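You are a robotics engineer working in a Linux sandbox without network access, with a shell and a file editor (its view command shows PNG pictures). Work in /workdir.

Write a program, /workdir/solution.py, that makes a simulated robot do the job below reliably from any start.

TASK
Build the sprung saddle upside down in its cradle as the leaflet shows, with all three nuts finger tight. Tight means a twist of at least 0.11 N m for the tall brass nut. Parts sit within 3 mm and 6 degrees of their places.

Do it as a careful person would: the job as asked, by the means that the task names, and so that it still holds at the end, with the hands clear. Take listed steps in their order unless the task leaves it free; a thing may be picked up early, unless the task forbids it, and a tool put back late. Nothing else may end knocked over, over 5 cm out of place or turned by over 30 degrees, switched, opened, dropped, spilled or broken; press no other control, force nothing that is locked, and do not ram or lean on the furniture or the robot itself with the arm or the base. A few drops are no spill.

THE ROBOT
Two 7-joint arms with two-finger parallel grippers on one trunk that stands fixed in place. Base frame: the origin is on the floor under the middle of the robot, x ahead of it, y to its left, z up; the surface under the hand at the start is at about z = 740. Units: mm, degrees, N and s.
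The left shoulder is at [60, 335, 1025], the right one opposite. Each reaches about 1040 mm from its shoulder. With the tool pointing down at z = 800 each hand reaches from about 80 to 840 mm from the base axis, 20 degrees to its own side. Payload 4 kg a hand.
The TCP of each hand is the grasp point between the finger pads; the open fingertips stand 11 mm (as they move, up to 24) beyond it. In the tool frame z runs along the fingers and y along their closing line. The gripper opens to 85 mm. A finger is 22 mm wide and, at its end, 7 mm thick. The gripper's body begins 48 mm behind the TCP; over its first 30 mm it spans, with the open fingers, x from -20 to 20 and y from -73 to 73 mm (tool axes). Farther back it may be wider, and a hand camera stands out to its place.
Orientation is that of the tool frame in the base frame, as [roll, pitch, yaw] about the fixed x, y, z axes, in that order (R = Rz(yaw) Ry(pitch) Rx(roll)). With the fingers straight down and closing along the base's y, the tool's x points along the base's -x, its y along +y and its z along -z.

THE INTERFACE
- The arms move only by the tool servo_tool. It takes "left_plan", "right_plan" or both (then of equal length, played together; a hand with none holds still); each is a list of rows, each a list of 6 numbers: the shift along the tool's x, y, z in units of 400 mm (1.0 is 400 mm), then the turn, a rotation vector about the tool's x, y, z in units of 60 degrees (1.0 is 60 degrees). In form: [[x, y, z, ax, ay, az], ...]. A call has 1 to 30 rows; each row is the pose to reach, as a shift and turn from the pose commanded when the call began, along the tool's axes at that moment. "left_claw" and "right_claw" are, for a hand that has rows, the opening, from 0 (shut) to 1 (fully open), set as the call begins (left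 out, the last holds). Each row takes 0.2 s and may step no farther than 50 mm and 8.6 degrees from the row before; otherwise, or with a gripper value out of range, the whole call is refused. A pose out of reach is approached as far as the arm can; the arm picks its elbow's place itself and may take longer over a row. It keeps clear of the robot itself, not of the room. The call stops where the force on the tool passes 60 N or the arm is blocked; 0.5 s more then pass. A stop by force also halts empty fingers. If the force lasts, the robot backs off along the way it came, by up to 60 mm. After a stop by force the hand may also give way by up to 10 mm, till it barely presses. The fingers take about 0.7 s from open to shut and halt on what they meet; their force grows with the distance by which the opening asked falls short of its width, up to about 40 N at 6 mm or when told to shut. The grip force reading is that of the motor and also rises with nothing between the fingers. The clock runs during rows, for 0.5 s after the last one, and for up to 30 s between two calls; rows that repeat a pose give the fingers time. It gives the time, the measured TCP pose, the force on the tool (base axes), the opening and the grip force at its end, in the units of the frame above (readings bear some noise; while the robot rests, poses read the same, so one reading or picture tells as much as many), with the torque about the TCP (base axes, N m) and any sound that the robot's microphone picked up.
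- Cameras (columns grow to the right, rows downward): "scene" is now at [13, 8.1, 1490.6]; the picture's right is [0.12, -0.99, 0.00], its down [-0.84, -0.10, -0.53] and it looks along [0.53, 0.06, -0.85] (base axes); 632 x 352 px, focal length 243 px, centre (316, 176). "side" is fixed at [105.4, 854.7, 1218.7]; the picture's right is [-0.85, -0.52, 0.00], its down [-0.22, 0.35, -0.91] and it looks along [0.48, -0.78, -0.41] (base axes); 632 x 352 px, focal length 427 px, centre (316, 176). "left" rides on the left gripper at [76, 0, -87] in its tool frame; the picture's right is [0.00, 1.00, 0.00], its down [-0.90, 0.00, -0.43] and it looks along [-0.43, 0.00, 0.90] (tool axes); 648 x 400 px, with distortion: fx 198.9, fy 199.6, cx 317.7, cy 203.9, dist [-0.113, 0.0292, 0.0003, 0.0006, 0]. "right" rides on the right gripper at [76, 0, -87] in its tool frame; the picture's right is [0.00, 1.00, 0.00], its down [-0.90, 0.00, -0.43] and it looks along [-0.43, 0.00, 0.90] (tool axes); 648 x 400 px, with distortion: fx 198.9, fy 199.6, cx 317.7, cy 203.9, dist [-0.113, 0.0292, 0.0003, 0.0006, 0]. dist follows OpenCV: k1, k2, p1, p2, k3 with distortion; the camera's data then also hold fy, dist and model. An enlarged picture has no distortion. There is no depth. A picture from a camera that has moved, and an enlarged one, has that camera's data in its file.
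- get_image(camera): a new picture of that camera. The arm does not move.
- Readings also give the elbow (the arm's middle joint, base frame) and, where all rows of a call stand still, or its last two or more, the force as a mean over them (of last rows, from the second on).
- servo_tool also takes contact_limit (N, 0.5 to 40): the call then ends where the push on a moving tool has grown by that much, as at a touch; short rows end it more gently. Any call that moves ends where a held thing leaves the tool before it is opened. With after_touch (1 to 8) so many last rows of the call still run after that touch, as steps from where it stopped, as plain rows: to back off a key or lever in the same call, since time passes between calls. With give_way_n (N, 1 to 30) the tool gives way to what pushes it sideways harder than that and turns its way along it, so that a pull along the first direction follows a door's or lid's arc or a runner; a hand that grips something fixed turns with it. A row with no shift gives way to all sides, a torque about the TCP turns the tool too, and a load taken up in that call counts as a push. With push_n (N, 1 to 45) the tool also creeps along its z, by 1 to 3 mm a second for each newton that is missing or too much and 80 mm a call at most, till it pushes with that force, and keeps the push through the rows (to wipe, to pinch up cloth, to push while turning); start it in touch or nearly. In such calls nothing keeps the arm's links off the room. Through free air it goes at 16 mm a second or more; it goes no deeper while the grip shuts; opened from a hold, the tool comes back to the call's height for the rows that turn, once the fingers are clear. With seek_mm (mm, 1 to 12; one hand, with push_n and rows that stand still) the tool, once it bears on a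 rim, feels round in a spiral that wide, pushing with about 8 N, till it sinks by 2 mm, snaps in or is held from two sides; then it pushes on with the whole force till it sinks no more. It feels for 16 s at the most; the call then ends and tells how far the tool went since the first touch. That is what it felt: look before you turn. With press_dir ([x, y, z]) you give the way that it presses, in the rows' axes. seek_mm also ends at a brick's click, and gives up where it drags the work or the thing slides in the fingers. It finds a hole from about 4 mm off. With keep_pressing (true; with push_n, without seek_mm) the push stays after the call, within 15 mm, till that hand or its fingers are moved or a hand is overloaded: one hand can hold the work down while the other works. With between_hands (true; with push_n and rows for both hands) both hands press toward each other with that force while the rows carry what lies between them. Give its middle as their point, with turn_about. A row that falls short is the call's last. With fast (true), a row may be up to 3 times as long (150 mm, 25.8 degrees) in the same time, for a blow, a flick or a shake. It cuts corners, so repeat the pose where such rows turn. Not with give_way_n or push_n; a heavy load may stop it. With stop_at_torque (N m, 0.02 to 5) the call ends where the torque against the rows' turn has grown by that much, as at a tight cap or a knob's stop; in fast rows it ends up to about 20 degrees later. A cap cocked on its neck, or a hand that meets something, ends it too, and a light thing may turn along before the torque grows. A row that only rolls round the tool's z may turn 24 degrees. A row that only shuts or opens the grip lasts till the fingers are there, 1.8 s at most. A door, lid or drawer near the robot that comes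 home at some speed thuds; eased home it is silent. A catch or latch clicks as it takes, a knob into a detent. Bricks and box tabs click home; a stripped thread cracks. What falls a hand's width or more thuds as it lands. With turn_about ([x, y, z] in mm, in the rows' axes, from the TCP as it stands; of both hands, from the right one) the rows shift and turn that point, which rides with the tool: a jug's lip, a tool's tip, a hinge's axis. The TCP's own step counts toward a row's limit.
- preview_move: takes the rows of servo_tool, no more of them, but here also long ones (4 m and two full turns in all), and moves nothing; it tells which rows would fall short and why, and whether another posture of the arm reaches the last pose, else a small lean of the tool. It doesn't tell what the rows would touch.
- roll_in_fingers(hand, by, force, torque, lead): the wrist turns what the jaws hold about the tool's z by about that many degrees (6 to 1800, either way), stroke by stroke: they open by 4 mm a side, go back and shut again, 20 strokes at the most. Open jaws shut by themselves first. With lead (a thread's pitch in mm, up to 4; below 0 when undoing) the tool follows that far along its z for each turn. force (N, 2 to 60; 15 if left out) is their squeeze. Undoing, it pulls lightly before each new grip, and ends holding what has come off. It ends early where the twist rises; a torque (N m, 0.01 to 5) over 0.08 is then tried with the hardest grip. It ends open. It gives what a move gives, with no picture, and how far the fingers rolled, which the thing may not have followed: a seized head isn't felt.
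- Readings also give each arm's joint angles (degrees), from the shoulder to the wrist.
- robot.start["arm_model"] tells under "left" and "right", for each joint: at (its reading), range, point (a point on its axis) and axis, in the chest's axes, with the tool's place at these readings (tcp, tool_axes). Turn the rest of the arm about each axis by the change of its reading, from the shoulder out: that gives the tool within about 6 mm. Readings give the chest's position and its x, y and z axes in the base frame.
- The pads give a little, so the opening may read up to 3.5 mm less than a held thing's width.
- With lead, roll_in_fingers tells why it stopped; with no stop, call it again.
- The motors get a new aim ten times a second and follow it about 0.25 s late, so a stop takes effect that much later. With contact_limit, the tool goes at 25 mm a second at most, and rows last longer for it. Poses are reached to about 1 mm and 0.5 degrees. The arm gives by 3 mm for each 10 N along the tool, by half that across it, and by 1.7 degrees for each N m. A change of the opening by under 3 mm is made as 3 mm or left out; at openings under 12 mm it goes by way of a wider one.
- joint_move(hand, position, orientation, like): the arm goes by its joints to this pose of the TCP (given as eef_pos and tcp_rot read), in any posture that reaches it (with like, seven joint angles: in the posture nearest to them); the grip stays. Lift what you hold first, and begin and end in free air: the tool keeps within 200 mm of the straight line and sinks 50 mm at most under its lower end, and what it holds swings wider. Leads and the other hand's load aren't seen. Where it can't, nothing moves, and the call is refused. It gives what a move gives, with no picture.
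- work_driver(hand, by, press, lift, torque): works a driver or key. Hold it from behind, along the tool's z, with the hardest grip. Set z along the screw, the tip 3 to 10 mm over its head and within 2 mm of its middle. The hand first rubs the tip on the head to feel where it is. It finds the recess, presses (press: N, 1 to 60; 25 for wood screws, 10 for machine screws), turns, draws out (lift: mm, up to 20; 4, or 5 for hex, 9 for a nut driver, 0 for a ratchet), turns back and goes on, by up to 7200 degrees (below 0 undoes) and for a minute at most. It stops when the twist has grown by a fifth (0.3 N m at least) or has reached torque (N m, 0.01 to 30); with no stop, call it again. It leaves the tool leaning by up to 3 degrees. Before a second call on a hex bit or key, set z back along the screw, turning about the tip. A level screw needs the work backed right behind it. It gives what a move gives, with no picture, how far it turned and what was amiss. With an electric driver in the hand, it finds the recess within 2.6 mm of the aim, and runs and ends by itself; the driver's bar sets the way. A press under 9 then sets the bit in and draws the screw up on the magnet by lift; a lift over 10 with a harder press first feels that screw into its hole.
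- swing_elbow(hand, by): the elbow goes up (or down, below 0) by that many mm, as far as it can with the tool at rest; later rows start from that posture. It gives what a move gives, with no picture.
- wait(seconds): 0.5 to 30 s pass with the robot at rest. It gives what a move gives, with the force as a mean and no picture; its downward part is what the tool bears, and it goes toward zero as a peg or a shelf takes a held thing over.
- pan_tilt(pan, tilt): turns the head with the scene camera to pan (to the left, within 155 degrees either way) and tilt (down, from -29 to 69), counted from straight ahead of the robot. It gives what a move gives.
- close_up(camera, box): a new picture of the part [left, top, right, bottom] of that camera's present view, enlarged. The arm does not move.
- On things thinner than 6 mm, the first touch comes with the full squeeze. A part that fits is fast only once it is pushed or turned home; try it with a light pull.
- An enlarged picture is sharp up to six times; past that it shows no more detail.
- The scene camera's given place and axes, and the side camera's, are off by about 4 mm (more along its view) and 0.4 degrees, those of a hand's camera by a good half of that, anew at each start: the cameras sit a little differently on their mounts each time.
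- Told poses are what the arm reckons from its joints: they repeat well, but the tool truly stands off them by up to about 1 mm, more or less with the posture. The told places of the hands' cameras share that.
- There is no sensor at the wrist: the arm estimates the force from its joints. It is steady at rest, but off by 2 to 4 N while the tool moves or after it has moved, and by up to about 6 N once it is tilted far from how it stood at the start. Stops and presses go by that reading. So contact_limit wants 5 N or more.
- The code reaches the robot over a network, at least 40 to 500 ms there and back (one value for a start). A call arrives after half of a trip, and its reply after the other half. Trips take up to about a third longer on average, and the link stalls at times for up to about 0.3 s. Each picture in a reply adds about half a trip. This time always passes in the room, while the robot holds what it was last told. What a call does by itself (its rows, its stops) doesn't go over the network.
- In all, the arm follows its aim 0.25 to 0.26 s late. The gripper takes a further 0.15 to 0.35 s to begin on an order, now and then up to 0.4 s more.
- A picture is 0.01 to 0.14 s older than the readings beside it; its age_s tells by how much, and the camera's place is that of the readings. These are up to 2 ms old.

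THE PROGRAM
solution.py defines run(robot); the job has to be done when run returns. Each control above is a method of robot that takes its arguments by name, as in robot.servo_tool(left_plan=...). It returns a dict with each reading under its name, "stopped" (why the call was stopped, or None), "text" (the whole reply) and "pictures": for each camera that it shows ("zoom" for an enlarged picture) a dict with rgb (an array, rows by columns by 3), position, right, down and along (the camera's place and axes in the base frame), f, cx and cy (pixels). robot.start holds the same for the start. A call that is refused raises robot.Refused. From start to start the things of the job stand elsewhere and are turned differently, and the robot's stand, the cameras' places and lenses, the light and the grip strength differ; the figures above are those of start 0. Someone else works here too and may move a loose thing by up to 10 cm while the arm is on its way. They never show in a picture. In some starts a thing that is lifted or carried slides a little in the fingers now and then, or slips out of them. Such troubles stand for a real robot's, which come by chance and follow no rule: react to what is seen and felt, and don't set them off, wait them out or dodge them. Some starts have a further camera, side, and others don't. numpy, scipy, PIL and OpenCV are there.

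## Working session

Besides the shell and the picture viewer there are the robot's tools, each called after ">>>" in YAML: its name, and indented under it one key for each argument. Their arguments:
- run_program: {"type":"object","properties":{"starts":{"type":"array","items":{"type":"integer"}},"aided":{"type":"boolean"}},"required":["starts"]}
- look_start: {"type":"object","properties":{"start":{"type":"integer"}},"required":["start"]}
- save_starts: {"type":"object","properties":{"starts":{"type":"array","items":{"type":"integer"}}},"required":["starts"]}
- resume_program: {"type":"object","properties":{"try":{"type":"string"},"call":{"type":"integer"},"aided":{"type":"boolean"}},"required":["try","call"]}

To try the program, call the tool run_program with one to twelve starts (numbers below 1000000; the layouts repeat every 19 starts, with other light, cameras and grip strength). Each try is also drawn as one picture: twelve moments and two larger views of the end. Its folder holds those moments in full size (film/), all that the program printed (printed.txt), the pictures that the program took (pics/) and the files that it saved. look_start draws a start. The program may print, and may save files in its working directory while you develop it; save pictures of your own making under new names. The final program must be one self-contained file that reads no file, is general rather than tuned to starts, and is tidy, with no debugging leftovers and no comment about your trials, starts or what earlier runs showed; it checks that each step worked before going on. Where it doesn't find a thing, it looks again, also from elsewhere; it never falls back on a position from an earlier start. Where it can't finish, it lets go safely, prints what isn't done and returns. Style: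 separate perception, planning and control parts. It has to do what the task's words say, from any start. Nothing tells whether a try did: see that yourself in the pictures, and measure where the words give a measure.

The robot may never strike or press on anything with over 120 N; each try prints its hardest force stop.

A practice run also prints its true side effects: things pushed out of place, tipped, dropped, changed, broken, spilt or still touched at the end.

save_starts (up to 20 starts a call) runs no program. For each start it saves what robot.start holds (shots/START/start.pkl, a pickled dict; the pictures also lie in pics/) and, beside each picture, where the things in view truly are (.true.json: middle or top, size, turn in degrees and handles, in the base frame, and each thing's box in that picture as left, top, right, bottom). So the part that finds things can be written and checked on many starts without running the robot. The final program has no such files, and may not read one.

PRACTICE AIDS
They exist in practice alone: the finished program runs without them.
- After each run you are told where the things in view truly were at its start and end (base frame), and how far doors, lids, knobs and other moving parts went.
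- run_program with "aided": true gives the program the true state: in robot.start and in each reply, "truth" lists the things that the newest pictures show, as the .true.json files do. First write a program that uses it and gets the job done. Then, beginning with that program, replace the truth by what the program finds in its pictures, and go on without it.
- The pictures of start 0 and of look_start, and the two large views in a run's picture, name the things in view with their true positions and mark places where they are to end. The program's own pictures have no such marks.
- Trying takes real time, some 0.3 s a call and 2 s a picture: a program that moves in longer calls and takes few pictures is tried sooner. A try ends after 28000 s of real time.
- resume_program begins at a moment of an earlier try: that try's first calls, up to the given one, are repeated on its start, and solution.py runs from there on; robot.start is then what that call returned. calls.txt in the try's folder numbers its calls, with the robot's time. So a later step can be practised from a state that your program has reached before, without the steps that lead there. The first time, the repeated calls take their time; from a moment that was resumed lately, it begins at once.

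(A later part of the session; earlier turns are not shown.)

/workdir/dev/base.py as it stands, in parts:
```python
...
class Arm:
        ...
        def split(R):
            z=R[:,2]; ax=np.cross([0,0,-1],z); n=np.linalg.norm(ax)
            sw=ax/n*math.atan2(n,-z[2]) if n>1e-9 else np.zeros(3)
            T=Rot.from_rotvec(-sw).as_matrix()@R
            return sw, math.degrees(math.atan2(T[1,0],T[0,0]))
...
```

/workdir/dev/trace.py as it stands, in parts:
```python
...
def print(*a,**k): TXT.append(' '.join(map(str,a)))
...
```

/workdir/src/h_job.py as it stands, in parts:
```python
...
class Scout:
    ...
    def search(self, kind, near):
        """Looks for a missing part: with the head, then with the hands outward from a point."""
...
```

>>> run_program:
  starts: [215,216,218,222,223,224,225,226]
  aided: true

```text
start 215: the program ran to its end; ended at 1533 s after 610 calls; force stops 0; side effects: none; picture: runs/026_start215/film.png
truly, at the start (base frame, mm): black spring seat middle [575.0, -215.0, 765.0], turned -90.0 degrees; orange buffer middle [529.0, -472.0, 758.0], turned -173.0 degrees; chrome coil spring middle [645.0, -388.0, 768.0], turned -165.0 degrees; silver spring cap middle [575.0, -290.0, 764.0], turned -90.0 degrees; black spring seat middle [505.0, -215.0, 765.0], turned -90.0 degrees; orange buffer middle [373.0, 13.0, 767.0], turned -163.0 degrees; chrome coil spring middle [320.0, -406.0, 769.0], turned -82.0 degrees; silver spring cap middle [505.0, -290.0, 764.0], turned -90.0 degrees; white nose bush middle [422.0, -467.0, 751.0], turned -131.0 degrees; black rail frame middle [450.0, 240.0, 780.0], turned 0.0 degrees; red reflector bracket middle [455.0, 380.0, 778.0], turned -90.0 degrees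; tall brass nut middle [307.0, -191.0, 747.0], turned -86.0 degrees; tall brass nut middle [352.0, -323.0, 754.0], turned 45.0 degrees; tall brass nut middle [426.0, -177.0, 754.0], turned 96.0 degrees; brown saddle top middle [505.0, -5.0, 803.0], turned -90.0 degrees; saddle job board middle [475.0, -5.0, 768.0], turned -90.0 degrees
truly, at the end (base frame, mm): black spring seat middle [450.0, -83.0, 793.0], turned -105.0 degrees; orange buffer middle [449.0, -83.0, 815.0], turned -128.0 degrees; chrome coil spring middle [449.0, -82.0, 816.0], turned -122.0 degrees; silver spring cap middle [449.0, -83.0, 838.0], turned -60.0 degrees; black spring seat middle [559.0, -83.0, 793.0], turned -105.0 degrees; orange buffer middle [559.0, -83.0, 815.0], turned -178.0 degrees; chrome coil spring middle [559.0, -82.0, 816.0], turned -66.0 degrees; silver spring cap middle [559.0, -83.0, 838.0], turned -60.0 degrees; white nose bush middle [505.0, 93.0, 800.0], turned -57.0 degrees; black rail frame middle [504.0, 6.0, 830.0], turned -90.0 degrees; red reflector bracket middle [504.0, -83.0, 863.0], turned -90.0 degrees; tall brass nut middle [505.0, 93.0, 820.0], turned -12.0 degrees; tall brass nut middle [559.0, -83.0, 854.0], turned 21.0 degrees; tall brass nut middle [449.0, -83.0, 854.0], turned 157.0 degrees
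left 0 [] 1532.5 END real 2230 cpu 135 rss 303

start 216: the program ran to its end; ended at 1347 s after 520 calls; force stops 0; side effects: none; picture: runs/026_start216/film.png
truly, at the start (base frame, mm): black spring seat middle [575.0, -165.0, 765.0], turned -90.0 degrees; orange buffer middle [300.0, 77.0, 751.0], turned -95.0 degrees; chrome coil spring middle [311.0, -81.0, 769.0], turned -144.0 degrees; silver spring cap middle [575.0, -240.0, 764.0], turned -90.0 degrees; black spring seat middle [505.0, -165.0, 765.0], turned -90.0 degrees; orange buffer middle [416.0, -352.0, 767.0], turned -85.0 degrees; chrome coil spring middle [555.0, -303.0, 772.0], turned -100.0 degrees; silver spring cap middle [505.0, -240.0, 764.0], turned -90.0 degrees; white nose bush middle [662.0, -401.0, 751.0], turned -172.0 degrees; black rail frame middle [450.0, 290.0, 780.0], turned 0.0 degrees; red reflector bracket middle [455.0, 430.0, 778.0], turned -90.0 degrees; tall brass nut middle [615.0, -310.0, 754.0], turned 160.0 degrees; tall brass nut middle [297.0, -187.0, 745.0], turned 53.0 degrees; tall brass nut middle [433.0, -423.0, 745.0], turned -137.0 degrees; brown saddle top middle [505.0, 45.0, 803.0], turned -90.0 degrees; saddle job board middle [475.0, 45.0, 768.0], turned -90.0 degrees
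truly, at the end (base frame, mm): black spring seat middle [450.0, -33.0, 793.0], turned -90.0 degrees; orange buffer middle [450.0, -33.0, 815.0], turned 105.0 degrees; chrome coil spring middle [450.0, -33.0, 816.0], turned -100.0 degrees; silver spring cap middle [450.0, -33.0, 838.0], turned -75.0 degrees; black spring seat middle [559.0, -33.0, 793.0], turned -103.0 degrees; orange buffer middle [560.0, -33.0, 815.0], turned -54.0 degrees; chrome coil spring middle [559.0, -33.0, 816.0], turned -105.0 degrees; silver spring cap middle [559.0, -34.0, 838.0], turned -75.0 degrees; white nose bush middle [506.0, 143.0, 800.0], turned -127.0 degrees; black rail frame middle [506.0, 55.0, 830.0], turned -90.0 degrees; red reflector bracket middle [505.0, -33.0, 863.0], turned -90.0 degrees; tall brass nut middle [560.0, -33.0, 854.0], turned 156.0 degrees; tall brass nut middle [450.0, -33.0, 854.0], turned -53.0 degrees; tall brass nut middle [505.0, 143.0, 820.0], turned -57.0 degrees
left 0 [] 1346.9 END real 2009 cpu 83 rss 303

start 218: the program ran to its end; ended at 1605 s after 603 calls; force stops 0; side effects: none; picture: runs/026_start218/film.png
truly, at the start (base frame, mm): black spring seat middle [475.0, -265.0, 765.0], turned -90.0 degrees; orange buffer middle [267.0, -116.0, 767.0], turned 109.0 degrees; chrome coil spring middle [238.0, -196.0, 772.0], turned 114.0 degrees; silver spring cap middle [475.0, -340.0, 764.0], turned -90.0 degrees; black spring seat middle [405.0, -265.0, 765.0], turned -90.0 degrees; orange buffer middle [579.0, -363.0, 758.0], turned -13.0 degrees; chrome coil spring middle [326.0, -230.0, 772.0], turned -77.0 degrees; silver spring cap middle [405.0, -340.0, 764.0], turned -90.0 degrees; white nose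 bush middle [385.0, -445.0, 760.0], turned 91.0 degrees; black rail frame middle [350.0, 190.0, 780.0], turned 0.0 degrees; red reflector bracket middle [355.0, 330.0, 778.0], turned -90.0 degrees; tall brass nut middle [269.0, -479.0, 747.0], turned 0.0 degrees; tall brass nut middle [653.0, -408.0, 745.0], turned 76.0 degrees; tall brass nut middle [235.0, -404.0, 754.0], turned -34.0 degrees; brown saddle top middle [405.0, -55.0, 803.0], turned -90.0 degrees; saddle job board middle [375.0, -55.0, 768.0], turned -90.0 degrees
truly, at the end (base frame, mm): black spring seat middle [349.0, -133.0, 793.0], turned -107.0 degrees; orange buffer middle [460.0, -133.0, 815.0], turned 139.0 degrees; chrome coil spring middle [348.0, -134.0, 816.0], turned 94.0 degrees; silver spring cap middle [349.0, -133.0, 838.0], turned -60.0 degrees; black spring seat middle [459.0, -133.0, 793.0], turned -30.0 degrees; orange buffer middle [349.0, -133.0, 815.0], turned 92.0 degrees; chrome coil spring middle [459.0, -132.0, 816.0], turned -63.0 degrees; silver spring cap middle [459.0, -133.0, 838.0], turned -60.0 degrees; white nose bush middle [405.0, 43.0, 800.0], turned 150.0 degrees; black rail frame middle [405.0, -45.0, 830.0], turned -90.0 degrees; red reflector bracket middle [404.0, -133.0, 863.0], turned -90.0 degrees; tall brass nut middle [405.0, 43.0, 820.0], turned -88.0 degrees; tall brass nut middle [459.0, -133.0, 854.0], turned 80.0 degrees; tall brass nut middle [349.0, -133.0, 854.0], turned -26.0 degrees
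left 0 [] 1605.2 END real 2366 cpu 209 rss 300

start 222: the program ran to its end; ended at 1553 s after 496 calls; force stops 0; side effects: none; picture: runs/026_start222/film.png
truly, at the start (base frame, mm): black spring seat middle [525.0, -165.0, 765.0], turned -90.0 degrees; orange buffer middle [720.0, -318.0, 758.0], turned -148.0 degrees; chrome coil spring middle [308.0, -294.0, 772.0], turned -165.0 degrees; silver spring cap middle [525.0, -240.0, 764.0], turned -90.0 degrees; black spring seat middle [455.0, -165.0, 765.0], turned -90.0 degrees; orange buffer middle [568.0, -410.0, 758.0], turned -68.0 degrees; chrome coil spring middle [309.0, -33.0, 772.0], turned 137.0 degrees; silver spring cap middle [455.0, -240.0, 764.0], turned -90.0 degrees; white nose bush middle [696.0, -202.0, 751.0], turned 170.0 degrees; black rail frame middle [400.0, 290.0, 780.0], turned 0.0 degrees; red reflector bracket middle [405.0, 430.0, 778.0], turned -90.0 degrees; tall brass nut middle [366.0, -309.0, 754.0], turned 157.0 degrees; tall brass nut middle [529.0, -310.0, 754.0], turned -92.0 degrees; tall brass nut middle [523.0, -108.0, 754.0], turned 93.0 degrees; brown saddle top middle [455.0, 45.0, 803.0], turned -90.0 degrees; saddle leaflet middle [731.0, 76.0, 873.0], turned -83.0 degrees
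truly, at the end (base frame, mm): black spring seat middle [401.0, -33.0, 793.0], turned -90.0 degrees; orange buffer middle [401.0, -33.0, 815.0], turned -105.0 degrees; chrome coil spring middle [510.0, -32.0, 816.0], turned -143.0 degrees; silver spring cap middle [401.0, -32.0, 838.0], turned -60.0 degrees; black spring seat middle [510.0, -32.0, 793.0], turned -105.0 degrees; orange buffer middle [510.0, -32.0, 815.0], turned -28.0 degrees; chrome coil spring middle [401.0, -33.0, 816.0], turned 157.0 degrees; silver spring cap middle [511.0, -31.0, 838.0], turned -75.0 degrees; white nose bush middle [455.0, 144.0, 800.0], turned -54.0 degrees; black rail frame middle [456.0, 56.0, 830.0], turned -90.0 degrees; red reflector bracket middle [456.0, -32.0, 863.0], turned -89.0 degrees; tall brass nut middle [455.0, 144.0, 820.0], turned -179.0 degrees; tall brass nut middle [401.0, -32.0, 854.0], turned -83.0 degrees; tall brass nut middle [511.0, -32.0, 854.0], turned 162.0 degrees
left 0 [] 1553.2 END real 2452 cpu 165 rss 311

start 223: the program ran to its end; ended at 2359 s after 970 calls; force stops 0; side effects: none; picture: runs/026_start223/film.png
truly, at the start (base frame, mm): black spring seat middle [575.0, -165.0, 765.0], turned -90.0 degrees; orange buffer middle [407.0, -336.0, 767.0], turned -109.0 degrees; chrome coil spring middle [555.0, -423.0, 763.0], turned 147.0 degrees; silver spring cap middle [575.0, -240.0, 764.0], turned -90.0 degrees; black spring seat middle [505.0, -165.0, 765.0], turned -90.0 degrees; orange buffer middle [350.0, 51.0, 767.0], turned -32.0 degrees; chrome coil spring middle [301.0, -257.0, 767.0], turned 99.0 degrees; silver spring cap middle [505.0, -240.0, 764.0], turned -90.0 degrees; white nose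 bush middle [710.0, -256.0, 751.0], turned -15.0 degrees; black rail frame middle [450.0, 290.0, 780.0], turned 0.0 degrees; red reflector bracket middle [455.0, 430.0, 778.0], turned -90.0 degrees; tall brass nut middle [388.0, -411.0, 745.0], turned -132.0 degrees; tall brass nut middle [596.0, -338.0, 754.0], turned 10.0 degrees; tall brass nut middle [337.0, -190.0, 754.0], turned 119.0 degrees; brown saddle top middle [505.0, 45.0, 803.0], turned -90.0 degrees; saddle job board middle [475.0, 45.0, 768.0], turned -90.0 degrees
truly, at the end (base frame, mm): black spring seat middle [450.0, -33.0, 793.0], turned -90.0 degrees; orange buffer middle [559.0, -33.0, 815.0], turned -78.0 degrees; chrome coil spring middle [559.0, -32.0, 816.0], turned -172.0 degrees; silver spring cap middle [450.0, -33.0, 838.0], turned -75.0 degrees; black spring seat middle [560.0, -33.0, 793.0], turned -106.0 degrees; orange buffer middle [450.0, -33.0, 815.0], turned -33.0 degrees; chrome coil spring middle [450.0, -33.0, 816.0], turned 162.0 degrees; silver spring cap middle [559.0, -33.0, 838.0], turned -75.0 degrees; white nose bush middle [506.0, 143.0, 800.0], turned 30.0 degrees; black rail frame middle [505.0, 55.0, 830.0], turned -90.0 degrees; red reflector bracket middle [505.0, -33.0, 863.0], turned -90.0 degrees; tall brass nut middle [505.0, 143.0, 820.0], turned -56.0 degrees; tall brass nut middle [450.0, -33.0, 854.0], turned 26.0 degrees; tall brass nut middle [560.0, -33.0, 854.0], turned 77.0 degrees
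left 0 [] 2358.6 END real 2760 cpu 233 rss 303

start 224: the program ran to its end; ended at 1478 s after 523 calls; force stops 0; side effects: none; picture: runs/026_start224/film.png
truly, at the start (base frame, mm): black spring seat middle [625.0, -115.0, 765.0], turned -90.0 degrees; orange buffer middle [747.0, -151.0, 758.0], turned 8.0 degrees; chrome coil spring middle [493.0, -265.0, 772.0], turned 60.0 degrees; silver spring cap middle [625.0, -190.0, 764.0], turned -90.0 degrees; black spring seat middle [555.0, -115.0, 765.0], turned -90.0 degrees; orange buffer middle [430.0, -402.0, 758.0], turned 53.0 degrees; chrome coil spring middle [362.0, -253.0, 769.0], turned -103.0 degrees; silver spring cap middle [555.0, -190.0, 764.0], turned -90.0 degrees; white nose bush middle [420.0, -4.0, 760.0], turned 134.0 degrees; black rail frame middle [500.0, 340.0, 780.0], turned 0.0 degrees; red reflector bracket middle [505.0, 480.0, 778.0], turned -90.0 degrees; tall brass nut middle [648.0, -297.0, 754.0], turned -168.0 degrees; tall brass nut middle [595.0, -64.0, 754.0], turned -134.0 degrees; tall brass nut middle [671.0, -123.0, 754.0], turned 134.0 degrees; brown saddle top middle [555.0, 95.0, 803.0], turned -90.0 degrees; saddle job board middle [525.0, 95.0, 768.0], turned -90.0 degrees
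truly, at the end (base frame, mm): black spring seat middle [500.0, 18.0, 793.0], turned -15.0 degrees; orange buffer middle [501.0, 17.0, 815.0], turned -31.0 degrees; chrome coil spring middle [610.0, 18.0, 816.0], turned 75.0 degrees; silver spring cap middle [500.0, 18.0, 838.0], turned -75.0 degrees; black spring seat middle [611.0, 17.0, 793.0], turned -105.0 degrees; orange buffer middle [610.0, 17.0, 815.0], turned 102.0 degrees; chrome coil spring middle [500.0, 18.0, 816.0], turned -70.0 degrees; silver spring cap middle [610.0, 17.0, 838.0], turned -75.0 degrees; white nose bush middle [555.0, 193.0, 800.0], turned 73.0 degrees; black rail frame middle [555.0, 105.0, 830.0], turned -90.0 degrees; red reflector bracket middle [556.0, 17.0, 863.0], turned -90.0 degrees; tall brass nut middle [610.0, 17.0, 854.0], turned -139.0 degrees; tall brass nut middle [500.0, 17.0, 854.0], turned -91.0 degrees; tall brass nut middle [555.0, 193.0, 820.0], turned 121.0 degrees
left 0 [] 1477.5 END real 2271 cpu 153 rss 307

start 225: the program ran to its end; ended at 1330 s after 518 calls; force stops 0; side effects: none; picture: runs/026_start225/film.png
truly, at the start (base frame, mm): black spring seat middle [675.0, -165.0, 765.0], turned -90.0 degrees; orange buffer middle [410.0, -195.0, 758.0], turned 108.0 degrees; chrome coil spring middle [410.0, -284.0, 768.0], turned 170.0 degrees; silver spring cap middle [675.0, -240.0, 764.0], turned -90.0 degrees; black spring seat middle [605.0, -165.0, 765.0], turned -90.0 degrees; orange buffer middle [481.0, -319.0, 767.0], turned -102.0 degrees; chrome coil spring middle [745.0, -425.0, 763.0], turned 97.0 degrees; silver spring cap middle [605.0, -240.0, 764.0], turned -90.0 degrees; white nose bush middle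 [643.0, -315.0, 760.0], turned 18.0 degrees; black rail frame middle [550.0, 290.0, 780.0], turned 0.0 degrees; red reflector bracket middle [555.0, 430.0, 778.0], turned -90.0 degrees; tall brass nut middle [412.0, -98.0, 745.0], turned -127.0 degrees; tall brass nut middle [789.0, -239.0, 745.0], turned 29.0 degrees; tall brass nut middle [537.0, -115.0, 754.0], turned 76.0 degrees; brown saddle top middle [605.0, 45.0, 803.0], turned -90.0 degrees; saddle job board middle [575.0, 45.0, 768.0], turned -90.0 degrees
truly, at the end (base frame, mm): black spring seat middle [549.0, -32.0, 793.0], turned -105.0 degrees; orange buffer middle [549.0, -33.0, 815.0], turned 123.0 degrees; chrome coil spring middle [550.0, -32.0, 816.0], turned -174.0 degrees; silver spring cap middle [550.0, -32.0, 838.0], turned -75.0 degrees; black spring seat middle [659.0, -33.0, 793.0], turned -105.0 degrees; orange buffer middle [659.0, -33.0, 815.0], turned -75.0 degrees; chrome coil spring middle [659.0, -33.0, 816.0], turned 132.0 degrees; silver spring cap middle [659.0, -33.0, 838.0], turned -75.0 degrees; white nose bush middle [606.0, 143.0, 800.0], turned 62.0 degrees; black rail frame middle [605.0, 55.0, 830.0], turned -90.0 degrees; red reflector bracket middle [604.0, -33.0, 863.0], turned -90.0 degrees; tall brass nut middle [549.0, -33.0, 854.0], turned -134.0 degrees; tall brass nut middle [605.0, 143.0, 820.0], turned 123.0 degrees; tall brass nut middle [659.0, -33.0, 854.0], turned 139.0 degrees
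left 0 [] 1329.9 END real 2019 cpu 77 rss 303

start 226: the program ran to its end; ended at 1406 s after 512 calls; force stops 0; side effects: none; picture: runs/026_start226/film.png
truly, at the start (base frame, mm): black spring seat middle [525.0, -215.0, 765.0], turned -90.0 degrees; orange buffer middle [419.0, -350.0, 767.0], turned 152.0 degrees; chrome coil spring middle [300.0, -148.0, 772.0], turned -89.0 degrees; silver spring cap middle [525.0, -290.0, 764.0], turned -90.0 degrees; black spring seat middle [455.0, -215.0, 765.0], turned -90.0 degrees; orange buffer middle [312.0, -13.0, 767.0], turned 149.0 degrees; chrome coil spring middle [343.0, -474.0, 763.0], turned 10.0 degrees; silver spring cap middle [455.0, -290.0, 764.0], turned -90.0 degrees; white nose bush middle [699.0, -288.0, 751.0], turned -161.0 degrees; black rail frame middle [400.0, 240.0, 780.0], turned 0.0 degrees; red reflector bracket middle [405.0, 380.0, 778.0], turned -90.0 degrees; tall brass nut middle [241.0, -216.0, 745.0], turned -43.0 degrees; tall brass nut middle [303.0, -87.0, 754.0], turned 17.0 degrees; tall brass nut middle [634.0, -402.0, 745.0], turned 117.0 degrees; saddle leaflet middle [735.0, 23.0, 873.0], turned -83.0 degrees; brown saddle top middle [455.0, -5.0, 803.0], turned -90.0 degrees
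truly, at the end (base frame, mm): black spring seat middle [400.0, -84.0, 793.0], turned -105.0 degrees; orange buffer middle [510.0, -84.0, 815.0], turned -179.0 degrees; chrome coil spring middle [509.0, -84.0, 816.0], turned -90.0 degrees; silver spring cap middle [400.0, -83.0, 838.0], turned -60.0 degrees; black spring seat middle [510.0, -83.0, 793.0], turned -106.0 degrees; orange buffer middle [400.0, -84.0, 815.0], turned 134.0 degrees; chrome coil spring middle [400.0, -84.0, 816.0], turned 64.0 degrees; silver spring cap middle [510.0, -83.0, 838.0], turned -60.0 degrees; white nose bush middle [455.0, 93.0, 800.0], turned -57.0 degrees; black rail frame middle [455.0, 4.0, 830.0], turned -90.0 degrees; red reflector bracket middle [455.0, -84.0, 863.0], turned -90.0 degrees; tall brass nut middle [455.0, 92.0, 820.0], turned -59.0 degrees; tall brass nut middle [510.0, -84.0, 854.0], turned -20.0 degrees; tall brass nut middle [400.0, -84.0, 854.0], turned -144.0 degrees
left 0 [] 1405.8 END real 2239 cpu 120 rss 303
```

```bash
cd /workdir; for f in runs/026_*/trace.txt; do echo == $f; grep "HITCH\|!!\|cant" $f | cut -c1-175; done; grep "plan_standing\|locate\|HITCH" runs/026_start223/trace.txt | cut -c1-170 | tail -50
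```

```text
== runs/026_start215/trace.txt
 448.2 HITCH nose bush on the nose stud the fingers did not close on the nose bush [ -53. -464.   21.] w 0.0
 546.7   cant [0. 0. 0. 0. 0. 0.] [[0.7, 0.16], [0.66, 0.16], [0.86, 0.37]] | true [ -0.06  88.97 -12.5 ] tilt 0 # [119, 120, 121]
 594.4   cant [0. 0. 0. 0. 0. 0.] [[0.54, 0.25], [0.69, 0.15]] | true [-0.34 -0.05 17.  ] tilt 0 # [129, 130]
1094.2 HITCH nut on the nose stud the fingers met something on their way to the nut [-143. -184.   23.] w 28.0
1138.2 HITCH nut on the nose stud LET GO on purpose [ -59. -261.   75.] w 28.0
1173.0 HITCH nut on the nose stud the fingers did not close on the nut [ -91. -264.   26.] w 0.0
== runs/026_start216/trace.txt
 522.2   cant [0. 0. 0. 0. 0. 0.] [[0.72, 0.16], [0.66, 0.17], [0.83, 0.34]] | true [  1.19  87.83 -12.54] tilt 0 # [111, 112, 113]
 569.4   cant [0. 0. 0. 0. 0. 0.] [[0.56, 0.22], [0.67, 0.12]] | true [ 0.47  0.03 16.96] tilt 0 # [121, 122]
 820.6    !! servo_tool ['heard: thud'] elbows [64.0, 336.0, 1446.2] [226.1, -213.1, 1392.9]
 822.6 HITCH nut on the near rear stud LET GO on purpose [-46. -91. 163.] w 26.3
== runs/026_start218/trace.txt
 445.4   cant [0. 0. 0. 0. 0. 0.] [[0.67, 0.15], [0.6, 0.17], [0.8, 0.26]] | true [  0.15  87.12 -12.66] tilt 0 # [94, 95, 96]
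 466.9 HITCH reflector bracket on its studs LET GO on purpose [-40.  94. 165.] w 22.7
 556.3    !! servo_tool ['heard: thud'] elbows [372.0, 92.9, 1178.1] [63.0, -336.2, 1446.1]
 556.3 HITCH reflector bracket on its studs the left arm stopped: stopped in row 15 (left hand): the held thing left the tool; the commanded pose is now the measured one [ 108
 724.4   cant [0. 0. 0. 0. 0. 0.] [[0.77, 0.21], [0.62, 0.13]] | true [-0.69 -0.43 16.84] tilt 0 # [138, 139]
 753.1 HITCH nut on the far rear stud the nut is no longer where it was [ 278. -353.   72.] w 27.5
 801.7    !! servo_tool ['heard: thud'] elbows [61.9, 335.9, 1446.1] [198.2, -313.0, 1421.8]
 803.8 HITCH nut on the far rear stud LET GO on purpose [  59. -327.  165.] w 25.9
== runs/026_start222/trace.txt
 580.1   cant [0. 0. 0. 0. 0. 0.] [[0.74, 0.21], [0.67, 0.19], [0.87, 0.4]] | true [ -0.4  89.  -12.1] tilt 0 # [102, 103, 104]
 601.8    !! servo_tool ['heard: thud'] elbows [180.2, 253.0, 1421.0] [62.8, -336.2, 1445.9]
 604.2 HITCH reflector bracket on its studs LET GO on purpose [-31.  93. 161.] w 22.8
 681.7 HITCH reflector bracket on its studs the reflector bracket is no longer where it was [-39.  83.  83.] w 50.0
 836.2   cant [0. 0. 0. 0. 0. 0.] [[0.51, 0.14], [0.46, 0.17]] | true [ 0.18 -0.48 17.4 ] tilt 0 # [136, 137]
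== runs/026_start223/trace.txt
 570.1   cant [0. 0. 0. 0. 0. 0.] [[0.63, 0.12], [0.56, 0.14], [0.71, 0.25]] | true [  0.12  88.07 -12.17] tilt 0 # [103, 104, 105]
 624.1   cant [0. 0. 0. 0. 0. 0.] [[0.37, 0.17], [0.59, 0.09]] | true [-0.24 -0.09 17.33] tilt 0 # [113, 114]
1674.0 HITCH nut on the nose stud the fingers cannot get at the nut [  69. -206.  219.] w 50.2
1864.9 HITCH nut on the nose stud no nut is to be found [-50.  32. 133.] w 50.2
2088.7 HITCH nut on the nose stud no nut is to be found [-50.  31. 134.] w 50.2
== runs/026_start224/trace.txt
 473.8 HITCH rail frame on its studs the left arm stopped: stopped in row 8 (left hand): the held thing left the tool; the commanded pose is now the measured one [-56. 187. 11
 639.6   cant [0. 0. 0. 0. 0. 0.] [[0.67, 0.13], [0.58, 0.12], [0.76, 0.35]] | true [  0.07  87.51 -11.86] tilt 0 # [123, 124, 125]
 711.0   cant [0. 0. 0. 0. 0. 0.] [[0.42, 0.12], [0.67, 0.11]] | true [ 1.86 -0.38 17.64] tilt 0 # [133, 134]
1230.5 HITCH nut on the nose stud LET GO on purpose [ -40. -217.   75.] w 25.9
== runs/026_start225/trace.txt
 152.9 HITCH buffer on the far rear stud the fingers did not close on the buffer [ -93. -363.   38.] w 0.0
 479.2   cant [0. 0. 0. 0. 0. 0.] [[0.64, 0.12], [0.55, 0.08], [0.67, 0.21]] | true [  0.81  88.76 -11.84] tilt 0 # [113, 114, 115]
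 535.2   cant [0. 0. 0. 0. 0. 0.] [[0.39, 0.21], [0.53, 0.11]] | true [-0.33 -1.09 17.66] tilt 0 # [123, 124]
 826.5 HITCH nut on the near rear stud LET GO on purpose [-113. -224.   57.] w 27.2
== runs/026_start226/trace.txt
 475.8   cant [0. 0. 0. 0. 0. 0.] [[0.73, 0.19], [0.69, 0.16], [0.86, 0.4]] | true [ -0.71  87.55 -11.96] tilt 0 # [95, 96, 97]
 555.6 HITCH reflector bracket on its studs the reflector bracket does not go down its stud [ 27. -89. 169.] w 10.9
 659.2   cant [0. 0. 0. 0. 0. 0.] [[0.58, 0.32], [0.68, 0.2]] | true [-0.48 -1.1  17.54] tilt 0 # [122, 123]
 913.2 HITCH nut on the near rear stud LET GO on purpose [  32. -314.  165.] w 26.0
 653.4   locate nut 0.20 [  36. -286.    7.] moved [ 11.88  -9.73 -12.  ] tilt 90 colour [0.0, 0.0] | true [ 84.48 -97.55  -2.59] tilt 0 # 126
 660.8   locate nut 0.21 [ 106. -286.    7.] moved [ 12.47 -10.17 -12.  ] tilt 90 colour [0.0, 0.0] | true [ 14.81 -96.8   -2.59] tilt 0 # 128
 668.1   locate nut 0.13 [  13. -292.    7.] moved [14.66  6.57 -3.  ] tilt 90 colour [0.0, 0.0] | true [107.67 -90.73  -2.59] tilt 0 # 130
 679.9   locate nut 0.44 [21. 78. 11.] moved [ 4.95 -1.02  3.62] tilt 63 colour [0.0, 0.0] | true [-158.87 -313.6    -6.21] tilt 0 # 132
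 688.9   locate nut 0.31 [-113.  245.   11.] moved [ 2.66  6.   -9.47] tilt 32 colour [0.0, 0.0] | true [ -25.17 -480.1    -6.11] tilt 0 # 134
 701.8   locate nut 0.24 [ -59. -105.   47.] moved [-9.85 -2.94  0.  ] tilt 90 colour [0.0, 0.0] | true [ -79.18 -129.72  -42.19] tilt 0 # 136
 726.0   locate nut 0.33 [ -86. -456.   -4.] moved [ 1.13 -0.25 -0.  ] tilt 0 colour [0.95, 0.95] | true [-1.57  0.19 -1.09] tilt 0 # 142
 750.2   locate nut 0.43 [ 122. -381.    6.] moved [-1.75  0.49  0.  ] tilt 0 colour [1.0, 0.88] | true [-0.83 -1.67 -1.09] tilt 0 # 149
 757.5   locate nut 0.42 [ 122. -382.    6.] moved [1.42 1.57 0.05] tilt 0 colour [0.99, 0.87] | true [-0.83 -1.37 -1.09] tilt 0 # 151
 779.3   locate nut 0.43 [11. 76.  6.] moved [ 7.47 -0.65 -0.62] tilt 80 colour [0.0, 0.0] | true [-149.39 -310.97   -1.97] tilt 0 # 161
 788.8   locate nut 0.57 [ 73. -71.  49.] moved [ 13.44  -9.65 -45.23] tilt 57 colour [0.0, 0.0] | true [-211.55 -164.25  -44.4 ] tilt 0 # 163
 799.7   locate nut 0.44 [ 25. -98. 130.] moved [ -5.56   3.1  123.25] tilt 90 colour [0.0, 0.0] | true [-163.33 -137.58 -125.84] tilt 0 # 165
 807.7   locate nut 0.11 [  13. -293.    7.] moved [14.51  6.27 -3.  ] tilt 90 colour [0.0, 0.0] | true [107.82 -90.43  -2.59] tilt 0 # 167
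 816.1   locate nut 0.33 [  69. -119.    8.] moved [ -9.2  -13.36 -91.11] tilt 78 colour [0.0, 0.0] | true [-206.86 -116.01   -3.78] tilt 0 # 169
 825.1   locate nut 0.25 [-13. -63.  99.] moved [  4.6  -12.52   0.  ] tilt 90 colour [0.0, 0.0] | true [-125.47 -172.22  -94.99] tilt 0 # 171
 836.3   locate nut 0.35 [ 1. 78.  9.] moved [-14.28   6.07 -37.2 ] tilt 78 colour [0.0, 0.0] | true [-139.32 -313.38   -4.99] tilt 0 # 173
 875.3   locate nut 0.27 [  67. -406.    6.] moved [-12.23   6.4   -1.47] tilt 68 colour [0.0, 0.0] | true [54.14 22.99 -1.12] tilt 0 # 185
1207.8   locate nut 0.24 [ 73. -64.  48.] moved [ 14.48  -0.73 -45.67] tilt 68 colour [0.0, 0.58] | true [ 11.91 -15.44  56.03] tilt 0 # 225
1215.9   locate nut 0.20 [  25. -289.   10.] moved [ 6.45 -2.28 -9.18] tilt 82 colour [0.0, 0.0] | true [ 96.1  -95.32  -5.41] tilt 0 # 227
1226.6   locate nut 0.15 [  31. -116.    9.] moved [  0.35 -15.05   1.85] tilt 73 colour [0.0, 0.0] | true [53.77 37.44 95.56] tilt 0 # 229
1234.6   locate nut 0.08 [  12. -293.    5.] moved [14.12  6.31 -4.5 ] tilt 0 colour [0.0, 0.0] | true [108.22 -90.47  -1.09] tilt 0 # 231
1244.9   locate nut 0.22 [-63. -91.  44.] moved [ 3.28 -1.03 37.1 ] tilt 68 colour [0.0, 0.0] | true [147.41  12.05  60.31] tilt 0 # 233
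1254.2   locate nut 0.19 [  74. -119.    9.] moved [ -3.48 -14.34 -90.79] tilt 77 colour [0.48, 0.0] | true [10.93 40.45 95.9 ] tilt 0 # 235
1263.4   locate nut 0.26 [-12. -62.  99.] moved [  3.13 -12.69  -1.75] tilt 90 colour [0.0, 0.0] | true [ 96.5  -16.53   5.01] tilt 0 # 237
1627.0   locate nut 0.18 [ 72. -64.  47.] moved [ 14.9   -0.66 -47.45] tilt 90 colour [0.0, 0.58] | true [ 11.82 -15.47  57.81] tilt 0 # 286
1638.7   locate nut 0.27 [-64. -90.  45.] moved [ 3.24 -0.03 37.83] tilt 69 colour [0.0, 0.0] | true [37.67 10.5  59.58] tilt 0 # 288
1649.6   locate nut 0.08 [  21. -109.    7.] moved [-10.6   -7.18  -0.  ] tilt 90 colour [0.0, 0.0] | true [-46.53  29.87  97.41] tilt 0 # 290
1658.0   locate nut 0.13 [  11. -292.    6.] moved [13.02  7.4  -3.96] tilt 70 colour [0.0, 0.0] | true [ -98.69 -164.56  -10.63] tilt 0 # 292
1665.3   locate nut 0.21 [  35. -288.    7.] moved [  8.54  -8.02 -12.  ] tilt 90 colour [0.0, 0.0] | true [-122.48 -167.94  -11.59] tilt 0 # 294
1674.0   locate nut 0.48 [  75. -115.    9.] moved [ -0.98 -10.29 -90.56] tilt 78 colour [0.35, 0.0] | true [ 8.77 35.78 95.67] tilt 0 # 296
1674.0 -- plan_standing nut on the nose stud nut [  75. -115.    9.] None
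1674.0 HITCH nut on the nose stud the fingers cannot get at the nut [  69. -206.  219.] w 50.2
1709.7   locate nut 0.20 [ 72. -67.  47.] moved [ 14.13  -3.71 -47.45] tilt 90 colour [0.0, 0.58] | true [ 12.58 -12.43  57.81] tilt 0 # 307
1721.1   locate nut 0.22 [-58. -86.  48.] moved [ 8.96  3.83 40.75] tilt 70 colour [0.0, 0.0] | true [31.95  6.64 56.65] tilt 0 # 309
1731.6   locate nut 0.41 [ 25. -98. 130.] moved [ -5.65   3.06 123.25] tilt 90 colour [0.0, 0.0] | true [-50.7   18.74 -25.84] tilt 0 # 311
1742.9   locate nut 0.15 [  78. -204.    8.] moved [ 9.13  1.5  -1.81] tilt 66 colour [0.0, 0.0] | true [  5.87 124.4   96.21] tilt 0 # 313
1751.0   locate nut 0.22 [  35. -288.    7.] moved [  8.89  -7.42 -12.  ] tilt 90 colour [0.0, 0.0] | true [-122.82 -168.54  -11.59] tilt 0 # 315
1759.9   locate nut 0.14 [ 76. -92.  47.] moved [  0.1   12.92 -52.7 ] tilt 90 colour [0.25, 0.0] | true [ 7.69 12.56 57.81] tilt 0 # 317
1769.4   locate nut 0.20 [ 2. 32. 47.] moved [ -7.29   9.57 -59.8 ] tilt 90 colour [0.0, 0.0] | true [ -28.23 -110.99   57.81] tilt 0 # 319
1864.9 HITCH nut on the nose stud no nut is to be found [-50.  32. 133.] w 50.2
1886.5   locate nut 0.34 [ -86. -456.   -3.] moved [ 3.45 -0.29  0.  ] tilt 0 colour [0.97, 0.94] | true [-1.45 -0.59 -1.09] tilt 0 # 356
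1896.9   locate nut 0.27 [ 38. 382.   7.] moved [-1.84 -2.3   0.  ] tilt 90 colour [0.0, 0.0] | true [  45.72 -461.35   97.41] tilt 0 # 358
1908.7   locate nut 0.17 [  95. -279.    7.] moved [  3.7   -3.82 -12.  ] tilt 90 colour [0.0, 0.0] | true [-11.32 199.91  97.41] tilt 0 # 360
1919.0   locate nut 0.04 [-62.  35.   7.] moved [-11.77   3.21  -3.  ] tilt 90 colour [0.0, 0.0] | true [  36.07 -114.71   97.41] tilt 0 # 362
1930.7   locate nut 0.29 [-114.  245.   10.] moved [  2.59   5.58 -10.25] tilt 30 colour [0.0, 0.0] | true [  88.1  -324.37   94.65] tilt 0 # 364
1942.4   locate nut 0.20 [  35. -289.    7.] moved [ 8.72  1.75 -0.  ] tilt 90 colour [0.0, 0.02] | true [-122.42 -167.78  -11.59] tilt 0 # 366
1956.6   locate nut 0.46 [ 7. 81.  8.] moved [-7.69  1.41  1.1 ] tilt 56 colour [0.0, 0.0] | true [ -32.96 -160.09   96.3 ] tilt 0 # 368
2030.8   locate nut 0.34 [ -87. -456.   -4.] moved [ 0.42  0.05 -0.  ] tilt 0 colour [0.98, 0.94] | true [-1.38 -0.38 -1.09] tilt 0 # 385
2088.7 HITCH nut on the nose stud no nut is to be found [-50.  31. 134.] w 50.2
2110.0   locate nut 0.38 [ -86. -456.   -4.] moved [ 3.43 -0.92 -0.  ] tilt 0 colour [0.98, 0.94] | true [-1.43  0.05 -1.09] tilt 0 # 407
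```

```bash
cd /workdir/dev; cat > t32.py <<'E'
import re,glob,collections,numpy as np
np.set_printoptions(precision=2,suppress=True,linewidth=200)
T=collections.defaultdict(list);F=collections.defaultdict(list); O=collections.defaultdict(list)
for f in sorted(glob.glob('/workdir/runs/02[2-9]_*/trace.txt')+glob.glob('/workdir/runs/03*/trace.txt')):
    kind=None
    for l in open(f):
        m=re.search(r'-- plan_\w+ .*?(?:stud|studs) ([a-z ]+) \[',l)
        if m: kind=m[1]
        m=re.search(r'locate ([a-z ]+) ([\d.]+) .*colour \[(.*?)\] \| true \[(.*?)\]',l)
        if m:
            c=list(map(float,m[3].split(','))); d=np.linalg.norm(list(map(float,m[4].split())))
            (T if d<7 else F)[m[1]].append((float(m[2]),min(c),max(c),d,f.split('/')[-2][-3:]))
        m=re.search(r'  (again|held|studs) ([\d.]+) ',l)
        if m: O[m[1],kind].append(float(m[2]))
        m=re.search(r'fitted ([a-z ]+) ([\d.]+) ',l)
        if m: O['fitted',m[1]].append(float(m[2]))
for k in T:
    t=np.array([x[:3] for x in T[k]]); print(k,len(t),'TRUE low score',np.sort(t[:,0])[:5],'min col',np.sort(t[:,1])[:6],'max col',np.sort(t[:,2])[:5])
    print('     false',len(F[k]),[x[:3] for x in sorted(F[k],key=lambda x:-x[0]*(x[1]+x[2]))[:7]])
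for k in sorted(O,key=str): print(k,len(O[k]),np.sort(O[k])[:9],np.median(O[k]))
E
python3 t32.py
```

```text
nut 153 TRUE low score [0.33 0.34 0.34 0.35 0.35] min col [0.29 0.33 0.33 0.36 0.37 0.37] max col [0.89 0.92 0.92 0.93 0.93]
     false 104 [(0.59, 0.0, 0.6), (0.58, 0.0, 0.58), (0.54, 0.0, 0.62), (0.59, 0.0, 0.56), (0.55, 0.0, 0.58), (0.49, 0.0, 0.62), (0.55, 0.0, 0.55)]
spring seat 5 TRUE low score [0.31 0.4  0.42 0.45 0.46] min col [0.68 0.82 0.93 0.93 0.94] max col [0.93 0.93 0.93 0.94 0.95]
     false 0 []
buffer 77 TRUE low score [0.38 0.39 0.41 0.42 0.42] min col [0.47 0.49 0.51 0.53 0.54 0.63] max col [0.61 0.98 0.99 0.99 0.99]
     false 1 [(0.23, 0.0, 0.0)]
coil spring 99 TRUE low score [0.26 0.26 0.26 0.28 0.28] min col [0.32 0.41 0.42 0.43 0.44 0.46] max col [0.47 0.51 0.52 0.55 0.55]
     false 15 [(0.25, 0.63, 0.69), (0.25, 0.63, 0.68), (0.24, 0.63, 0.67), (0.23, 0.59, 0.76), (0.22, 0.63, 0.7), (0.23, 0.53, 0.58), (0.14, 0.05, 0.12)]
spring cap 3 TRUE low score [0.35 0.36 0.39] min col [0.94 0.95 0.96] max col [0.95 0.96 0.96]
     false 0 []
nose bush 34 TRUE low score [0.37 0.41 0.41 0.46 0.46] min col [0.59 0.64 0.65 0.66 0.66 0.66] max col [0.8  0.83 0.84 0.85 0.86]
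     false 0 []
rail frame 24 TRUE low score [0.37 0.38 0.4  0.4  0.4 ] min col [0.68 0.71 0.76 0.79 0.79 0.8 ] max col [0.82 0.84 0.84 0.9  0.9 ]
     false 12 [(0.18, 0.79, 0.85), (0.16, 0.27, 0.53), (0.19, 0.21, 0.39), (0.2, 0.24, 0.28), (0.17, 0.23, 0.27), (0.14, 0.07, 0.5), (0.12, 0.13, 0.46)]
reflector bracket 10 TRUE low score [0.35 0.5  0.51 0.51 0.51] min col [0.   0.   0.   0.   0.   0.07] max col [0.   0.   0.   0.04 0.1 ]
     false 1 [(0.43, 0.0, 0.04)]
('again', 'buffer') 77 [0.03 0.54 0.63 0.63 0.65 0.65 0.66 0.68 0.68] 0.76
('again', 'coil spring') 98 [0.04 0.21 0.22 0.24 0.25 0.26 0.26 0.26 0.26] 0.35
('again', 'nose bush') 34 [0.53 0.53 0.54 0.55 0.56 0.57 0.58 0.59 0.6 ] 0.635
('again', 'nut') 140 [0.04 0.05 0.45 0.56 0.57 0.59 0.61 0.61 0.62] 0.75
('again', 'rail frame') 57 [0.29 0.3  0.32 0.33 0.35 0.35 0.36 0.36 0.37] 0.49
('again', 'reflector bracket') 40 [0.15 0.23 0.32 0.4  0.42 0.42 0.43 0.44 0.45] 0.48
('again', 'spring cap') 67 [0.31 0.32 0.32 0.32 0.32 0.33 0.33 0.34 0.35] 0.39
('again', 'spring seat') 71 [0.28 0.29 0.29 0.3  0.3  0.31 0.32 0.32 0.32] 0.36
('fitted', 'buffer') 66 [0.54 0.55 0.56 0.57 0.58 0.61 0.61 0.61 0.63] 0.74
('fitted', 'coil spring') 67 [0.05 0.06 0.25 0.26 0.27 0.29 0.3  0.3  0.3 ] 0.34
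('fitted', 'nose bush') 32 [0.53 0.62 0.62 0.63 0.64 0.64 0.64 0.65 0.66] 0.685
('fitted', 'nut') 472 [0.11 0.11 0.11 0.11 0.11 0.11 0.11 0.11 0.12] 0.74
('fitted', 'rail frame') 70 [0.06 0.07 0.08 0.09 0.09 0.09 0.09 0.1  0.1 ] 0.32
('fitted', 'reflector bracket') 29 [0.28 0.3  0.31 0.33 0.37 0.39 0.39 0.39 0.4 ] 0.44
('fitted', 'spring cap') 65 [0.3  0.34 0.41 0.46 0.46 0.48 0.49 0.49 0.5 ] 0.59
('fitted', 'spring seat') 72 [0.03 0.03 0.03 0.03 0.04 0.05 0.33 0.33 0.33] 0.43
('held', 'buffer') 218 [0.41 0.42 0.43 0.44 0.45 0.46 0.47 0.47 0.47] 0.59
('held', 'coil spring') 284 [0.2  0.2  0.22 0.23 0.24 0.24 0.24 0.25 0.25] 0.37
('held', 'nose bush') 98 [0.31 0.33 0.34 0.34 0.34 0.34 0.35 0.35 0.35] 0.46
('held', 'nut') 363 [0.05 0.22 0.23 0.25 0.25 0.27 0.29 0.3  0.31] 0.56
('held', 'rail frame') 171 [0.22 0.22 0.27 0.28 0.29 0.29 0.3  0.31 0.33] 0.48
('held', 'reflector bracket') 112 [0.32 0.33 0.34 0.35 0.35 0.37 0.37 0.37 0.37] 0.43
('held', 'spring cap') 198 [0.35 0.36 0.36 0.37 0.37 0.37 0.37 0.37 0.38] 0.48
('held', 'spring seat') 209 [0.21 0.26 0.26 0.27 0.28 0.3  0.3  0.3  0.31] 0.43
('studs', 'buffer') 66 [0.54 0.61 0.62 0.64 0.65 0.66 0.66 0.66 0.67] 0.75
('studs', 'coil spring') 66 [0.53 0.67 0.7  0.75 0.75 0.75 0.76 0.76 0.76] 0.82
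('studs', 'nose bush') 32 [0.66 0.69 0.71 0.72 0.72 0.73 0.74 0.74 0.74] 0.79
('studs', 'nut') 83 [0.45 0.48 0.48 0.5  0.5  0.51 0.51 0.52 0.53] 0.68
('studs', 'rail frame') 59 [0.   0.   0.   0.   0.   0.07 0.07 0.09 0.1 ] 0.56
('studs', 'reflector bracket') 30 [0.68 0.69 0.7  0.71 0.72 0.72 0.72 0.73 0.73] 0.745
('studs', 'spring cap') 64 [0.59 0.67 0.68 0.68 0.69 0.7  0.7  0.71 0.71] 0.77
('studs', 'spring seat') 66 [0.69 0.7  0.7  0.71 0.71 0.71 0.72 0.72 0.72] 0.78
```

```bash
cd /workdir; grep -B5 -A2 "HITCH" runs/026_start215/trace.txt | cut -c1-200 | grep -v "^n[uo]"; grep -B4 -A2 "HITCH buffer" runs/026_start225/trace.txt | cut -c1-200
```

```text
 429.5   fitted spring cap 0.63 [ 0.16 -0.58 -1.33] | true [-1.24 -0.56 -0.79] tilt 0 # 89
 435.4   locate nose bush 0.47 [ -53. -463.    2.] moved [ 1.96 -1.75  0.  ] tilt 0 colour [0.92, 0.7] | true [-1.21  0.89 -0.98] tilt 0 # 90
 435.4 -- plan_fitting nose bush on the nose stud nose bush [ -53. -463.    2.] right g0 cost 1.9 lean 0/0 drop 0 to [30. 98. 69.]
 439.2   again 0.63 [ 0.43 -0.43 -0.  ] | true [-1.55  1.33 -0.98] tilt 0 # 92
 448.2 HITCH nose bush on the nose stud the fingers did not close on the nose bush [ -53. -464.   21.] w 0.0
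 454.7 board_again 0.63 [-0.35 -0.04 -0.01 -0.   -0.   -0.  ] # 93
 454.7 TRUTH [([-48.0, -541.0, 1.0], 0)]
--
1076.0 -- plan_fitting nut on the nose stud nut [-168. -186.   -2.] None
1076.0 -- plan_standing nut on the nose stud nut [-168. -186.   -2.] right g0 cost 14.8 lean 45/36 drop 4 to [-14. 245.  27.]
1090.7   again 0.56 [ 3.26  0.12 -0.  ] | true [-4.81 -0.59 -0.92] tilt 90 # 158
1094.2    * servo_tool {'contact_limit': 10} -> stopped in row 5 (right hand): the force on the tool changed by as much as was asked; the commanded pose now lies on the row's line, as far along as the
1094.2 HITCH nut on the nose stud the fingers met something on their way to the nut [-143. -184.   23.] w 28.0
1101.2 board_again 0.61 [-0.41 -0.17  0.    0.01 -0.01 -0.18] # 159
1101.2 TRUTH [([-169.0, -186.0, -3.0], 90), ([83.0, -78.0, 104.0], 0), ([-27.0, -78.0, 104.0], 0)]
--
1106.8 -- plan_standing nut on the nose stud nut [-168. -186.   -2.] right g0 cost 15.6 lean 18/54 drop 4 to [ 110. -387.   24.]
1121.7   again 0.78 [ 0.38  0.29 -0.  ] | true [-2.12 -0.5  -0.93] tilt 90 # 162
1130.2   held 0.66 1 [ 0.64 -0.02 -0.21] [-0.   -0.15 -0.  ] w 16.0 | true [-2.77  0.04 -0.93] tilt 90 # 163
1130.2   held 0.66 0 [-0.    0.    0.04] [-0.    0.12 -0.  ] w 16.0 | true [-2.76  0.04 -0.89] tilt 90 # 164
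1138.2 HITCH nut on the nose stud LET GO on purpose [ -59. -261.   75.] w 28.0
1144.8 board_again 0.61 [-0.4  -0.19 -0.01  0.01 -0.01 -0.18] # 165
1144.8 TRUTH [([-101.0, -247.0, 6.0], 90), ([83.0, -78.0, 104.0], 0), ([-27.0, -78.0, 104.0], 0)]
--
1154.0   locate nut 0.55 [-100. -248.    7.] moved [ 0.34 -1.31 -0.  ] tilt 90 colour [0.94, 1.0] | true [-1.57  0.88 -0.92] tilt 90 # 174
1154.0 -- plan_fitting nut on the nose stud nut [-100. -248.    7.] None
1154.0 -- plan_standing nut on the nose stud nut [-100. -248.    7.] right g0 cost 14.0 lean 45/36 drop 4 to [-14. 245.  27.]
1166.7   again 0.59 [ 1.63 -3.34 -0.  ] | true [-3.21  4.23 -0.92] tilt 90 # 176
1173.0 HITCH nut on the nose stud the fingers did not close on the nut [ -91. -264.   26.] w 0.0
1179.9 board_again 0.61 [-0.39 -0.17  0.01  0.01 -0.01 -0.18] # 177
1179.9 TRUTH [([-104.0, -241.0, 6.0], 90), ([83.0, -78.0, 104.0], 0), ([-27.0, -78.0, 104.0], 0)]
 143.1   locate coil spring 0.28 [-167. -328.   19.] moved [ 1.93  1.16 -4.49] tilt 15 colour [0.62, 0.8] | true [ 1.47 -1.09  0.3 ] tilt 18 # 38
 143.1 -- plan_fitting buffer on the far rear stud buffer [ -94. -363.   18.] right g0 cost 2.5 lean 0/0 drop 0 to [ 85. -78.  86.]
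 146.7   again 0.68 [ 0.02 -0.31  0.  ] | true [ 0.31 -0.38  0.  ] tilt 0 # 40
buffer on the far rear stud: the fingers did not close on the buffer
 152.9 HITCH buffer on the far rear stud the fingers did not close on the buffer [ -93. -363.   38.] w 0.0
 159.4 board_again 0.59 [ 0.11 -0.17 -0.05 -0.    0.   -0.01] # 41
 159.4 TRUTH [([-164.0, -240.0, 9.0], 0), ([1.0, -347.0, 18.0], 0)]
```

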